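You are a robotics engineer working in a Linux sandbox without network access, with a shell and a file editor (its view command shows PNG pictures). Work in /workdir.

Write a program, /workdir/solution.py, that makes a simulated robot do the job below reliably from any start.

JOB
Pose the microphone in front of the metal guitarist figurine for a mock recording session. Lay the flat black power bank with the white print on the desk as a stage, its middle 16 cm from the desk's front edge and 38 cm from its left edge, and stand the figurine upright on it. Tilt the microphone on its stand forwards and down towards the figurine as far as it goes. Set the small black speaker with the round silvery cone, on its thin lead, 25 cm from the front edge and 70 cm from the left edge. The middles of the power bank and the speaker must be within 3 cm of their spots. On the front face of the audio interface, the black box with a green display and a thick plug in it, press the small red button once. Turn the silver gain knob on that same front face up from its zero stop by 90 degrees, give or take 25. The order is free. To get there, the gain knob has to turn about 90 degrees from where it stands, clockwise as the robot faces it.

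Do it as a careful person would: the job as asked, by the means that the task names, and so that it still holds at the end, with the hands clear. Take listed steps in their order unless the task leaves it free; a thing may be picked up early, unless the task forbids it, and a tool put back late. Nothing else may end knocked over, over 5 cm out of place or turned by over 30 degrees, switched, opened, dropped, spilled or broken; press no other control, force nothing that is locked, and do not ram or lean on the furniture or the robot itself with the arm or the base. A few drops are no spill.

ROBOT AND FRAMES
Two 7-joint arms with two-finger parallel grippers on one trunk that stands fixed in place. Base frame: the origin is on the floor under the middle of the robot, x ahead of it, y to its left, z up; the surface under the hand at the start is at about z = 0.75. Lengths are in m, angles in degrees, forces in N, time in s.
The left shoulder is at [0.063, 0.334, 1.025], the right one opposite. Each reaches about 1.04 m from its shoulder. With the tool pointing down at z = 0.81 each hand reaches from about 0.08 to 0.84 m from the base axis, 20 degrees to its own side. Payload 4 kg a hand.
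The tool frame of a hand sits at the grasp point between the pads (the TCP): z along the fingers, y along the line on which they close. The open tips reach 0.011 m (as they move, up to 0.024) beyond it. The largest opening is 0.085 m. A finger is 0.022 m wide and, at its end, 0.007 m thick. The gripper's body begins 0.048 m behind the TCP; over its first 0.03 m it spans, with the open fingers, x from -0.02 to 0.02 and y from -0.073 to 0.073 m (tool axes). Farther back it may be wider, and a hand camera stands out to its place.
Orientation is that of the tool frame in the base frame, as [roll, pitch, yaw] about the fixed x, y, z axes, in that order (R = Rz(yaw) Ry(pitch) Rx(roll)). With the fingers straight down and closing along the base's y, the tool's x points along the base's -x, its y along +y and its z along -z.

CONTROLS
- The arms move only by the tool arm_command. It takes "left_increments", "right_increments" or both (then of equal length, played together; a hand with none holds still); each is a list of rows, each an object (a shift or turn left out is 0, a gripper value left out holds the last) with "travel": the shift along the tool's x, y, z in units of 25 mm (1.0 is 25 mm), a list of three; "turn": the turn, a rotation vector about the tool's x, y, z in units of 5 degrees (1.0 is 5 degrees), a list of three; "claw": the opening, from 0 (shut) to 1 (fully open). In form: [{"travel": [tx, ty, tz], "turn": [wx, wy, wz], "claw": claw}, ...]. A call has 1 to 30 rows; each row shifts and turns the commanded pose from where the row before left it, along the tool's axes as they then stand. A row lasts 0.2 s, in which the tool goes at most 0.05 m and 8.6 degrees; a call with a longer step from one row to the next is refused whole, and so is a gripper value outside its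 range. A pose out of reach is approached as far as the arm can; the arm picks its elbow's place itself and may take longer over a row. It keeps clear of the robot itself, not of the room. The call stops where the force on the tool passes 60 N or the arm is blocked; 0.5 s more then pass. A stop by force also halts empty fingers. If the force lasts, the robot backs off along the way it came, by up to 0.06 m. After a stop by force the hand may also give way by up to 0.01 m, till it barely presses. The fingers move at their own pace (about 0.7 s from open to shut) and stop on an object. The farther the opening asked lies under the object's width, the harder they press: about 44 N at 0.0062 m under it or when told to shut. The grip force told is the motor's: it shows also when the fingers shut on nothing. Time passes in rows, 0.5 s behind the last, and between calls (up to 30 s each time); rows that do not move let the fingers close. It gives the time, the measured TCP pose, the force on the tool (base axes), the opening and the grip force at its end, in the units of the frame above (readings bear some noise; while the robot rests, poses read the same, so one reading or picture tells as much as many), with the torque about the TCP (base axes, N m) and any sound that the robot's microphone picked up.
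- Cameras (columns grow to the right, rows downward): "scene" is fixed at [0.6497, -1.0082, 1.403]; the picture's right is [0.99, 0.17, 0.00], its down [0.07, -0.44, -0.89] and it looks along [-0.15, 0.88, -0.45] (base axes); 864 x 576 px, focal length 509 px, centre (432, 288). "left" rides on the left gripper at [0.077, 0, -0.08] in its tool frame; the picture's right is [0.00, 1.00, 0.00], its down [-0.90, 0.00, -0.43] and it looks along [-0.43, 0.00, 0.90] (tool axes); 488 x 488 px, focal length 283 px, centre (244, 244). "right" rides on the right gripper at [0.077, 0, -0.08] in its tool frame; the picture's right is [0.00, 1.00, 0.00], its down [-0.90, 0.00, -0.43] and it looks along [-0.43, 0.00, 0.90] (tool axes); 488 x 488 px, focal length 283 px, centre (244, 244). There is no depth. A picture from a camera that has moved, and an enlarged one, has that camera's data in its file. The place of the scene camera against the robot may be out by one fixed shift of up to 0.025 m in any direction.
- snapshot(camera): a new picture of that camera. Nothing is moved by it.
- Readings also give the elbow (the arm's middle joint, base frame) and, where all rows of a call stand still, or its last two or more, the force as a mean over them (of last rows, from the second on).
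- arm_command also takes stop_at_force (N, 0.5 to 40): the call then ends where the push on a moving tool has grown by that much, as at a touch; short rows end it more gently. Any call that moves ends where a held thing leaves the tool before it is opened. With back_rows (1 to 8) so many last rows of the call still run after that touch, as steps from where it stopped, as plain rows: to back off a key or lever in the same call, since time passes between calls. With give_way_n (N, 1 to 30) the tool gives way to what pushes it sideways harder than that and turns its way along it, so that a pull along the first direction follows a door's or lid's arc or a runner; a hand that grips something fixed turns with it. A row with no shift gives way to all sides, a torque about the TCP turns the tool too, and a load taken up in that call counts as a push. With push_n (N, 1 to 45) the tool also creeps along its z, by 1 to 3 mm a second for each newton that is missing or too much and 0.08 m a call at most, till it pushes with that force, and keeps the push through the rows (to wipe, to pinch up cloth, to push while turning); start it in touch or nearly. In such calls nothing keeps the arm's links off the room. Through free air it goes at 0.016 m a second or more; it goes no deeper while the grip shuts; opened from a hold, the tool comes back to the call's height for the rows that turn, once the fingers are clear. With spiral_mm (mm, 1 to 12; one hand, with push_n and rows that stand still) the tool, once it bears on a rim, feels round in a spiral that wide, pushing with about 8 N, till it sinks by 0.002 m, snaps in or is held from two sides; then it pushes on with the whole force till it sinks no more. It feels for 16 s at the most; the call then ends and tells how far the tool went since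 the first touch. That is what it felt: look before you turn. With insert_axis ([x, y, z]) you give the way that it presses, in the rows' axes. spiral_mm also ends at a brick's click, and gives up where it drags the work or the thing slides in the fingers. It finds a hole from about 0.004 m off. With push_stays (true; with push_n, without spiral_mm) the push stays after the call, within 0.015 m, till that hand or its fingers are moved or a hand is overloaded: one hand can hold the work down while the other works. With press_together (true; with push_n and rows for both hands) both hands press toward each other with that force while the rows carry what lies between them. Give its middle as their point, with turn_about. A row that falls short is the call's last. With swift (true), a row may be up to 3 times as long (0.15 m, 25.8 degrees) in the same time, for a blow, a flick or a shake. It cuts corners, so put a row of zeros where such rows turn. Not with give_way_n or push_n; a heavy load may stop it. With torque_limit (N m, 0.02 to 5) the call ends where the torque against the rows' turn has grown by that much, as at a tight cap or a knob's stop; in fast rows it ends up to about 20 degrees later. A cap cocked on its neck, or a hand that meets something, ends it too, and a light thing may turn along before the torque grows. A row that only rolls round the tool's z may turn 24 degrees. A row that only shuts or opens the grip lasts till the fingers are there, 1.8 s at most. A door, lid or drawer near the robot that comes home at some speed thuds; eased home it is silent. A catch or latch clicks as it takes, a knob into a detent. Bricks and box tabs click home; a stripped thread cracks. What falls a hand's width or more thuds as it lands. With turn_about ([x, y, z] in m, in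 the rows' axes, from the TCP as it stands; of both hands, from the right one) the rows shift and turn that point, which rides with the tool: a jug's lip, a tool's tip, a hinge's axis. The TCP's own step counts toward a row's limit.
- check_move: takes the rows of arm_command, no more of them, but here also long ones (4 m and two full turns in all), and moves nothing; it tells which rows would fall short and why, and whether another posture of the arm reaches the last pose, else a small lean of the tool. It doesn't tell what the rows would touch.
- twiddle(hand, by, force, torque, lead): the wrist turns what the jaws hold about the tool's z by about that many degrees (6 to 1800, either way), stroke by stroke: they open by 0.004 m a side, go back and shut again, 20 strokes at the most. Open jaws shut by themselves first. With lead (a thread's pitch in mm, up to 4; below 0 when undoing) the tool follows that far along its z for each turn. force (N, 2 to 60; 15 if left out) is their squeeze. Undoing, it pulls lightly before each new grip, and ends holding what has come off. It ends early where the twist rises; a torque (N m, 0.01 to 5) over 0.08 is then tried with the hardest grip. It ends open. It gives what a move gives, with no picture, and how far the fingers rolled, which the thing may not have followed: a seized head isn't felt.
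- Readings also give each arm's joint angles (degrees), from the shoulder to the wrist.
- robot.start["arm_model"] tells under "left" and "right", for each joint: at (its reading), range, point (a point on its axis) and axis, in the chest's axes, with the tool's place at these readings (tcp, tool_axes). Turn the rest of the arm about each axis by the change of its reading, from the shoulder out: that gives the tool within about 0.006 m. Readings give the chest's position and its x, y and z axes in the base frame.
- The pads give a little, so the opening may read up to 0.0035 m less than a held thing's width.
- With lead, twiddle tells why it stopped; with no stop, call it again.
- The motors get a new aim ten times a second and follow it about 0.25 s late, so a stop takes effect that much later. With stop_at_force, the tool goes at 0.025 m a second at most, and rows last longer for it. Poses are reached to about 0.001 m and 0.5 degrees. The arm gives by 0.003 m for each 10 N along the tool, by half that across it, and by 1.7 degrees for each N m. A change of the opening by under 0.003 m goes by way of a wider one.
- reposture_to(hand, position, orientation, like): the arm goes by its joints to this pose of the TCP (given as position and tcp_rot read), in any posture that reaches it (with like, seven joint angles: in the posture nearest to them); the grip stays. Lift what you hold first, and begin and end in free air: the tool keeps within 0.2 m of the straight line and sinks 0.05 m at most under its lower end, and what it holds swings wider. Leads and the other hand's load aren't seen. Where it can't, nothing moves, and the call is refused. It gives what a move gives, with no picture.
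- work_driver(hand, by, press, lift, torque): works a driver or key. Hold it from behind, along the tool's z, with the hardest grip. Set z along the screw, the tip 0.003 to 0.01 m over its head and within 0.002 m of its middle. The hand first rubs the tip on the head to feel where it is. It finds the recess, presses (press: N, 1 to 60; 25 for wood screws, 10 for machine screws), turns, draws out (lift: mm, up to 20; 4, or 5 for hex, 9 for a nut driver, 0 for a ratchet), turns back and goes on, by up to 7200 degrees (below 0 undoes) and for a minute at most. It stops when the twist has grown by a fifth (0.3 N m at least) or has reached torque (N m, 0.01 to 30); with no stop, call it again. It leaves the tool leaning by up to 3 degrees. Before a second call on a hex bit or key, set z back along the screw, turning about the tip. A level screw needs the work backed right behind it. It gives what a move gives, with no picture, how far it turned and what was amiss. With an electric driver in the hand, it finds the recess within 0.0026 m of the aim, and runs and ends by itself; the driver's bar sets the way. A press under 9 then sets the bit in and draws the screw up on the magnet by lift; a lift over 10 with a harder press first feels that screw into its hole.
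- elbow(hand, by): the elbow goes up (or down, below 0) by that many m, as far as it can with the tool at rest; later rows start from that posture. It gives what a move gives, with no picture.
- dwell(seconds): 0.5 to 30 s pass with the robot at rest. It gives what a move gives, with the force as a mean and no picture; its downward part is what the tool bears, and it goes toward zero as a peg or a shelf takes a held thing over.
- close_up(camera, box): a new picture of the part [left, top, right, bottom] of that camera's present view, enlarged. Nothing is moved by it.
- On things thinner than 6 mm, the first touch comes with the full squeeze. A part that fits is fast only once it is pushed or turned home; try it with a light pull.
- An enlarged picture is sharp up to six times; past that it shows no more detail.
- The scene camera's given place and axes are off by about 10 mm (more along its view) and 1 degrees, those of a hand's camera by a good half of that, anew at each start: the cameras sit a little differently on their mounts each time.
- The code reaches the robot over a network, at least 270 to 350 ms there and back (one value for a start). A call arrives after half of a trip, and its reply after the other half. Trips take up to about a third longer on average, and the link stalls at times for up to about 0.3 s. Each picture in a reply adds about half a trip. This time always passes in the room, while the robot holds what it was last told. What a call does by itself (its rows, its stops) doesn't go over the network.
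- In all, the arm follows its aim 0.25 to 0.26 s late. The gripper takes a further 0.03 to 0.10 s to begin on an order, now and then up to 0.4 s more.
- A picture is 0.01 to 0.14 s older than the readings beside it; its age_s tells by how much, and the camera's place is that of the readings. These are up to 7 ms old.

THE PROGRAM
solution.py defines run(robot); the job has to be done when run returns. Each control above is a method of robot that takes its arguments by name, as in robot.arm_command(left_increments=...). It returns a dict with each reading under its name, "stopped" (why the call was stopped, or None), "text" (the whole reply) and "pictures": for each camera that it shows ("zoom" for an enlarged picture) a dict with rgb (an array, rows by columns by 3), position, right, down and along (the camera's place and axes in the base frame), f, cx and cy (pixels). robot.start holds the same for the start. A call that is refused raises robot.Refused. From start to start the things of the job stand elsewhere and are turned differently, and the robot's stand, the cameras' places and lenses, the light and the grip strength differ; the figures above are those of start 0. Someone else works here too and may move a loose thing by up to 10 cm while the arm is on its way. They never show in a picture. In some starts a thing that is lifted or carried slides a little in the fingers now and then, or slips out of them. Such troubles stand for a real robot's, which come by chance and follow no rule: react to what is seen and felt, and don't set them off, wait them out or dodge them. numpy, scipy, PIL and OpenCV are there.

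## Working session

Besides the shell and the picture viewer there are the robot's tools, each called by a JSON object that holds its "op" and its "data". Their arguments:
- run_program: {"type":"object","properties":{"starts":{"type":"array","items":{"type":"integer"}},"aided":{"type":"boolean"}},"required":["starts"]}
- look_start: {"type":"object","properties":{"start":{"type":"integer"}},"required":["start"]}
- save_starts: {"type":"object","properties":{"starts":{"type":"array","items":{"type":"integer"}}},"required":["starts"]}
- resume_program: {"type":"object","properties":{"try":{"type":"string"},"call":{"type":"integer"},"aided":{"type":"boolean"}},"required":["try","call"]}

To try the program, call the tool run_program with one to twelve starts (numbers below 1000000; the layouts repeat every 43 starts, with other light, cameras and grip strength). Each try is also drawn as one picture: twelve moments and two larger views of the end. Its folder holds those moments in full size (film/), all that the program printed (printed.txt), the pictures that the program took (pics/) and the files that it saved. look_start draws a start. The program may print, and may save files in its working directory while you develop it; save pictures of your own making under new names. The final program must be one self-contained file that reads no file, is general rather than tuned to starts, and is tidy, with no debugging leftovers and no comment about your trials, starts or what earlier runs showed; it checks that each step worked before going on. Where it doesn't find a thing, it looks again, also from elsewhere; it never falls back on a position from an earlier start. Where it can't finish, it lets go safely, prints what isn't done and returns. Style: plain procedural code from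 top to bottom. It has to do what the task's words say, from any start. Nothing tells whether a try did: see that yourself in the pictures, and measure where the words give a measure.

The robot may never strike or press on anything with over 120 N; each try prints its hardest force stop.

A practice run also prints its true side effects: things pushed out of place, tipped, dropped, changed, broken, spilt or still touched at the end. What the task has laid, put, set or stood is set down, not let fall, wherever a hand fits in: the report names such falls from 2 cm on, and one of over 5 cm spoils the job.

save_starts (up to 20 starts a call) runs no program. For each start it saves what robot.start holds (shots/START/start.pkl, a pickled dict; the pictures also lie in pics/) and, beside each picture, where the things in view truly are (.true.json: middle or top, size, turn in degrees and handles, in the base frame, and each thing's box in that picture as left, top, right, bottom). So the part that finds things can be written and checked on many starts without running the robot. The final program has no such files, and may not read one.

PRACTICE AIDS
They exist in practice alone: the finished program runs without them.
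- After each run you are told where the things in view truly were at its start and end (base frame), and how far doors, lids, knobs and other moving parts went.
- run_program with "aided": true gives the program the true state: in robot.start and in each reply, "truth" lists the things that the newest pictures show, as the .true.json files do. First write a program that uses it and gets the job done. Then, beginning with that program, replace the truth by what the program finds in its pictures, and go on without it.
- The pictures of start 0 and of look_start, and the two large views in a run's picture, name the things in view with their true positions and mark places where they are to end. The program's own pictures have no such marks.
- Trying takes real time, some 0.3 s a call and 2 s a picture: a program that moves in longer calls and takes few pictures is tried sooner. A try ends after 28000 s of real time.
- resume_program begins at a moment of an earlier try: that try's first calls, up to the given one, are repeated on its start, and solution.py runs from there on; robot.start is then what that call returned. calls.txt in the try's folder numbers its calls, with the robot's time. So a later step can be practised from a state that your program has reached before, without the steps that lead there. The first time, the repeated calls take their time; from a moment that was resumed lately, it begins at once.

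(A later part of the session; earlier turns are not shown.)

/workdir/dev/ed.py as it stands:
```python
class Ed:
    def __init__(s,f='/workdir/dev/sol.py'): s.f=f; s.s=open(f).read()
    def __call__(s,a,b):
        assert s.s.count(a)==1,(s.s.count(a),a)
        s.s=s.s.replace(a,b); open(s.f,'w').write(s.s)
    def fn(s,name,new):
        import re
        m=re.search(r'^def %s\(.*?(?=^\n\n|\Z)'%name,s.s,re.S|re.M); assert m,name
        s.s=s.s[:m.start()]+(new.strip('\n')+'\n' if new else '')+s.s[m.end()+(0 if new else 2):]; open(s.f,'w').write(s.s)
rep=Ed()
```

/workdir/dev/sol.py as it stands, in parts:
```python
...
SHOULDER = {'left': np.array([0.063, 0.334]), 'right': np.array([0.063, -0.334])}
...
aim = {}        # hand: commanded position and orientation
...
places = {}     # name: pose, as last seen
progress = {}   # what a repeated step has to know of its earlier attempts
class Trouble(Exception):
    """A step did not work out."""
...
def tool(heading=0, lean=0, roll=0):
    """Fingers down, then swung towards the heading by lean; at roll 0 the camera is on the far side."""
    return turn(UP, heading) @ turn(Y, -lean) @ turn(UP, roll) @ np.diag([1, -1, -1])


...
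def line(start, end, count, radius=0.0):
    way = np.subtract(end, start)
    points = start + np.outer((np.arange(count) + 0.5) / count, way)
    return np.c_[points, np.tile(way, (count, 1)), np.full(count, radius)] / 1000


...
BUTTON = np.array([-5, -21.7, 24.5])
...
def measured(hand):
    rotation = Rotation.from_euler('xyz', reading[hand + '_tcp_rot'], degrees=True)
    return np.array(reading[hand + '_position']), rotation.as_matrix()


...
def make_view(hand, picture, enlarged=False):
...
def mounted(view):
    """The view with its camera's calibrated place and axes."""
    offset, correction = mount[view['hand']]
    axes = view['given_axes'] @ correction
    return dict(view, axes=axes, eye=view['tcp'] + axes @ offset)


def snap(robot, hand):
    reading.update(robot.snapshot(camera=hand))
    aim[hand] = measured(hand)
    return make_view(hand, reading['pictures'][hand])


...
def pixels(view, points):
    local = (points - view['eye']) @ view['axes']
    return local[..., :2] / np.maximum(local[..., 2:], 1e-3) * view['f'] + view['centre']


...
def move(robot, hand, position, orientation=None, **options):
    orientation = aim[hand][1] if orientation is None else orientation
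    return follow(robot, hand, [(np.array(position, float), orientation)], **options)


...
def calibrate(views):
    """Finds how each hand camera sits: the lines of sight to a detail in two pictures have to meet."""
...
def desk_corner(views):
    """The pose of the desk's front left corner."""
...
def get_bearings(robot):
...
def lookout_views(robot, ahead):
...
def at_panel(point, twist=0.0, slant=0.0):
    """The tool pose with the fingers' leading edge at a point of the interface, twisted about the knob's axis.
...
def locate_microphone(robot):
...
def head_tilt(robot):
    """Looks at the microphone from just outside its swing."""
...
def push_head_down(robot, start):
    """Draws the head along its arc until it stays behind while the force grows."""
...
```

View /workdir/runs/027_start10/film.png

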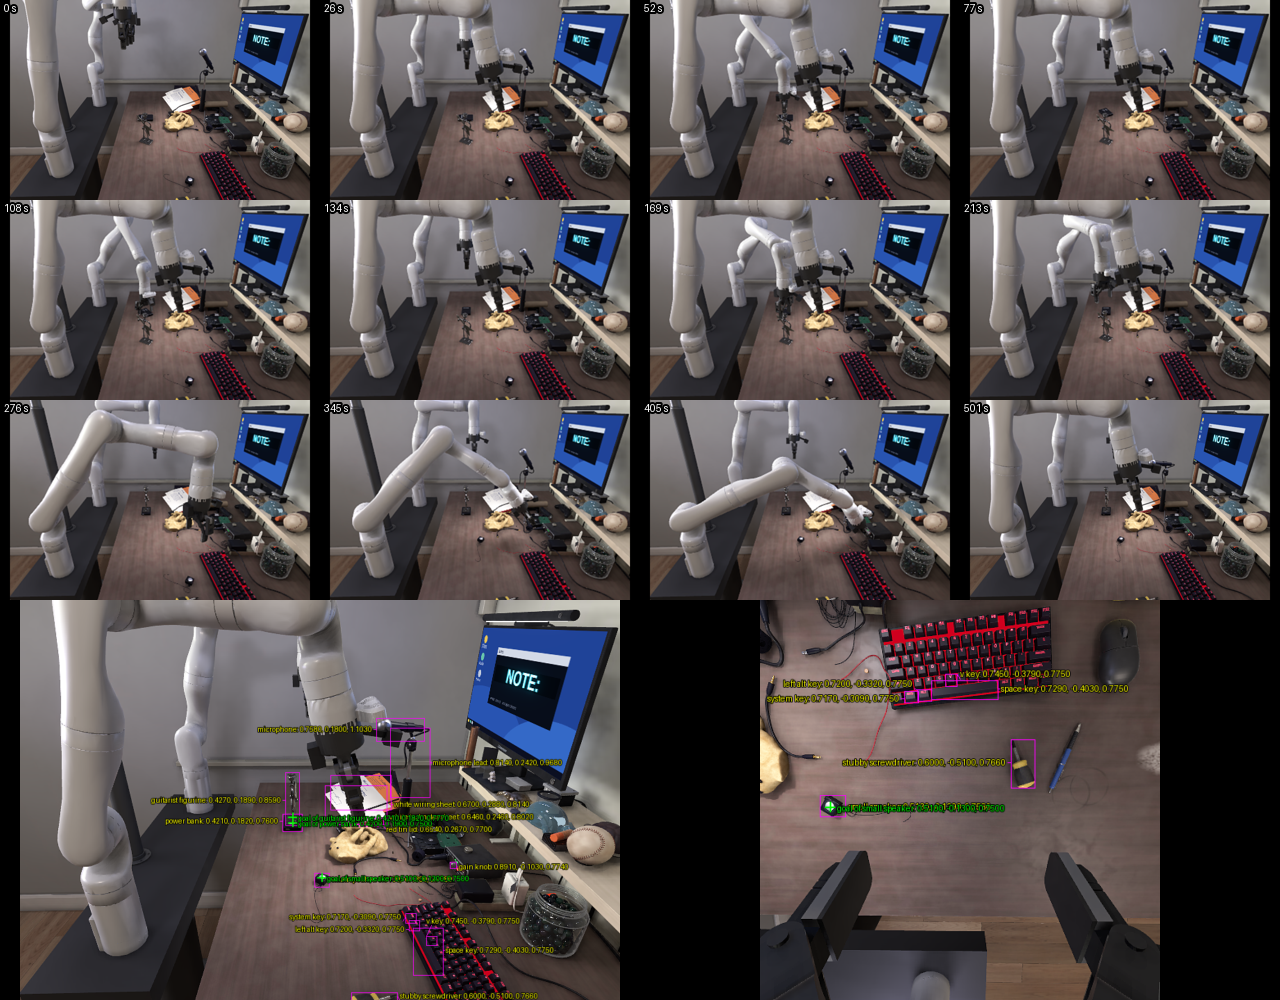

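```bash
cd /workdir/dev && cp sol.py sol_027.py && python3 - <<'E'
from ed import rep
rep('''                  np.vstack([line((5, -49.6, 40), (100, -49.6, 40), 10, 8), line((100, 57.1, 36.8), (5, 57.1, 36.8), 10, 9),
''','''                  np.vstack([line((5, -49.6, 40), (100, -49.6, 40), 10, 8),
                             line((100, 57.1, 36.8), (5, 57.1, 36.8), 10, 9),
''')
rep('''    edges = np.hstack([cv2.remap(view['soft'], np.float32(pixels(view, around)), None, cv2.INTER_LINEAR) for view in views])
''','''    edges = np.hstack([cv2.remap(view['soft'], np.float32(pixels(view, around)), None, cv2.INTER_LINEAR)
                       for view in views])
''')
rep('''            gaps.append(placed[j]['f'] * (normals @ placed[j]['axes'] * second).sum(1) / np.linalg.norm(normals, axis=1))
''','''            normals /= np.linalg.norm(normals, axis=1, keepdims=True)
            gaps.append(placed[j]['f'] * (normals @ placed[j]['axes'] * second).sum(1))
''')
rep('''    step = {'power bank': (0.006, 0.006, 0, 16), 'figurine': (0.004, 0.004, 0, 18), 'speaker': (0.004, 0.004, 0, 60)}[name]
''','''    step = SEARCH_STEPS[name]
''')
rep('''BANK_THICKNESS = 0.02
''','''SEARCH_STEPS = {'power bank': (0.006, 0.006, 0, 16), 'figurine': (0.004, 0.004, 0, 18),
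                'speaker': (0.004, 0.004, 0, 60)}
BANK_THICKNESS = 0.02
''')
rep('''    """Pushes in one stroke and at a slant: under a halting or a square push the button chatters."""
    far, near, pressed = [at_panel(BUTTON + depth * X, slant=12) for depth in (-15, -4, progress.setdefault('depth', 2.4))]
''','''    """Pushes once, in one even stroke with a corner of the shut fingers; without a click the next push goes deeper."""
    depths = (-15, -4, progress.setdefault('depth', 2.4))
    far, near, pressed = [at_panel(BUTTON + depth * X, slant=12) for depth in depths]
''')
rep('''# the light is slow to come on''','''# time for the button's light to come on''')
rep('''        raise Trouble("an edge of the desk is not in sight")''','''        raise Trouble('an edge of the desk is not in sight')''')
rep.fn('get_bearings','''def get_bearings(robot):
    """Calibrates the hand cameras and finds the desk. A further attempt looks from elsewhere."""
    again = bool(aim)
    views = [] if again else [make_view(hand, robot.start['pictures'][hand]) for hand in SHOULDER]
    for hand, side in (('left', 1), ('right', -1)):
        aim[hand] = measured(hand)
        move(robot, hand, (0.46, 0.3 * side, 1.15), tool(0, 0, -90 * side))
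        views.append(snap(robot, hand))
    views += lookout_views(robot, ahead=int(again))
    calibrate(views)
    places['desk'] = desk_corner([mounted(view) for view in views])
''')
rep('''        if 'microphone' not in places:
            locate_microphone(robot)
        push_head_down(robot, head_tilt(robot))
''','''        if 'head moved' not in progress:
            locate_microphone(robot)
        tilt = head_tilt(robot)
        progress['head moved'] = True
        push_head_down(robot, tilt)
''')
E
cd /workdir; awk 'length>120{print FNR": "length}' dev/sol.py; python3 -m pyflakes dev/sol.py 2>&1 | head -3
python3 - <<'E'
import ast,re
s=open('/workdir/dev/sol.py').read()
t=ast.parse(s)
names=[n.name for n in t.body if isinstance(n,(ast.FunctionDef,ast.ClassDef))]
for n in t.body:
    if isinstance(n,ast.Assign):
        for x in ast.walk(n.targets[0]):
            if isinstance(x,ast.Name): names.append(x.id)
print('unused:',[n for n in names if len(re.findall(r'\b'+n+r'\b',s))<2])
E
diff dev/sol_027.py dev/sol.py | head -90; grep -n '#' dev/sol.py | grep -v -- '-----' | cut -c1-150; cp dev/sol.py solution.py; python3 -c "import solution"
```

```text
python3.13: No module named pyflakes
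unused: ['run']
129c129,130
<                   np.vstack([line((5, -49.6, 40), (100, -49.6, 40), 10, 8), line((100, 57.1, 36.8), (5, 57.1, 36.8), 10, 9),
---
>                   np.vstack([line((5, -49.6, 40), (100, -49.6, 40), 10, 8),
>                              line((100, 57.1, 36.8), (5, 57.1, 36.8), 10, 9),
137a139,140
> SEARCH_STEPS = {'power bank': (0.006, 0.006, 0, 16), 'figurine': (0.004, 0.004, 0, 18),
>                 'speaker': (0.004, 0.004, 0, 60)}
250c253,254
<     edges = np.hstack([cv2.remap(view['soft'], np.float32(pixels(view, around)), None, cv2.INTER_LINEAR) for view in views])
---
>     edges = np.hstack([cv2.remap(view['soft'], np.float32(pixels(view, around)), None, cv2.INTER_LINEAR)
>                        for view in views])
423c427,428
<             gaps.append(placed[j]['f'] * (normals @ placed[j]['axes'] * second).sum(1) / np.linalg.norm(normals, axis=1))
---
>             normals /= np.linalg.norm(normals, axis=1, keepdims=True)
>             gaps.append(placed[j]['f'] * (normals @ placed[j]['axes'] * second).sum(1))
438c443
<         raise Trouble("an edge of the desk is not in sight")
---
>         raise Trouble('an edge of the desk is not in sight')
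455c460,462
<     views = [] if aim else [make_view(hand, robot.start['pictures'][hand]) for hand in SHOULDER]
---
>     """Calibrates the hand cameras and finds the desk. A further attempt looks from elsewhere."""
>     again = bool(aim)
>     views = [] if again else [make_view(hand, robot.start['pictures'][hand]) for hand in SHOULDER]
460c467
<     views += lookout_views(robot, ahead=0 if len(views) > 2 else 1)
---
>     views += lookout_views(robot, ahead=int(again))
462,463c469
<     views = [mounted(view) for view in views]
<     places['desk'] = desk_corner(views)
---
>     places['desk'] = desk_corner([mounted(view) for view in views])
477c483
<     step = {'power bank': (0.006, 0.006, 0, 16), 'figurine': (0.004, 0.004, 0, 18), 'speaker': (0.004, 0.004, 0, 60)}[name]
---
>     step = SEARCH_STEPS[name]
748,749c754,756
<     """Pushes in one stroke and at a slant: under a halting or a square push the button chatters."""
<     far, near, pressed = [at_panel(BUTTON + depth * X, slant=12) for depth in (-15, -4, progress.setdefault('depth', 2.4))]
---
>     """Pushes once, in one even stroke with a corner of the shut fingers; without a click the next push goes deeper."""
>     depths = (-15, -4, progress.setdefault('depth', 2.4))
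>     far, near, pressed = [at_panel(BUTTON + depth * X, slant=12) for depth in depths]
758c765
<     robot.dwell(seconds=3)      # the light is slow to come on
---
>     robot.dwell(seconds=3)      # time for the button's light to come on
832c839
<         if 'microphone' not in places:
---
>         if 'head moved' not in progress:
834c841,843
<         push_head_down(robot, head_tilt(robot))
---
>         tilt = head_tilt(robot)
>         progress['head moved'] = True
>         push_head_down(robot, tilt)
15:STAGE_SPOT = (0.16, 0.38)       # from the desk's front edge, from its left edge
19:RAISED, LOWERED = 20, 65        # the microphone's tilt from the upright at its two stops
22:CLEAR_Z = 1.0                   # from here up, the fingers pass over the figurine
23:REACH = 0.655                   # from the shoulder, at that height with the fingers down
26:FINGER_EDGE = np.array([0.0095, 0, 0.023])      # the tip's edge that leads when the tool leans forwards
29:FAINT = 0.04                    # edges of less contrast than this count less
30:CLUTTER = 0.45                  # ground with a greater share of edges is not bare desk
32:LOOKOUTS = {'left': [(0.44, 0.08, 0), (0.48, 0.32, 0)],         # x, y, lean; a hand waits at its last one
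35:reading = {}    # the robot's newest reply
36:aim = {}        # hand: commanded position and orientation
37:mount = {}      # hand: its camera's place from the TCP (camera axes) and the correction of its axes
38:places = {}     # name: pose, as last seen
39:progress = {}   # what a repeated step has to know of its earlier attempts
75:# A row holds a point, the way the edge runs there, and the radius by which the edge stands off the point.
117:KNOB = np.array([-6, 0, 24.5])          # on the interface: x into its front face, y to the left
142:LIFT = 0.016                    # things are carried this low, so that a fall does them no harm
143:# The TCP's height over a thing's foot to grip it and to look at it, its width, the openings to pass round it and to
144:# grip it, and how far it is carried in a row. The figurine is taken by the brim of its hat.
228:        a, b, c = y * w - z * v, z * u - x * w, x * v - y * u       # square to the edge and to the line of sight
765:    robot.dwell(seconds=3)      # time for the button's light to come on
```

```bash
cd /workdir/dev && python3 - <<'E'
from ed import rep
rep("# the microphone's tilt from the upright at its two stops","# the tilt of the microphone's head from the upright: at rest, at its lower stop")
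E
cd /workdir && cp dev/sol.py solution.py && python3 -c "import solution" && md5sum solution.py
```

```text
1076f57e1863f4fc2ca3d00bb49d7dc7  solution.py
```

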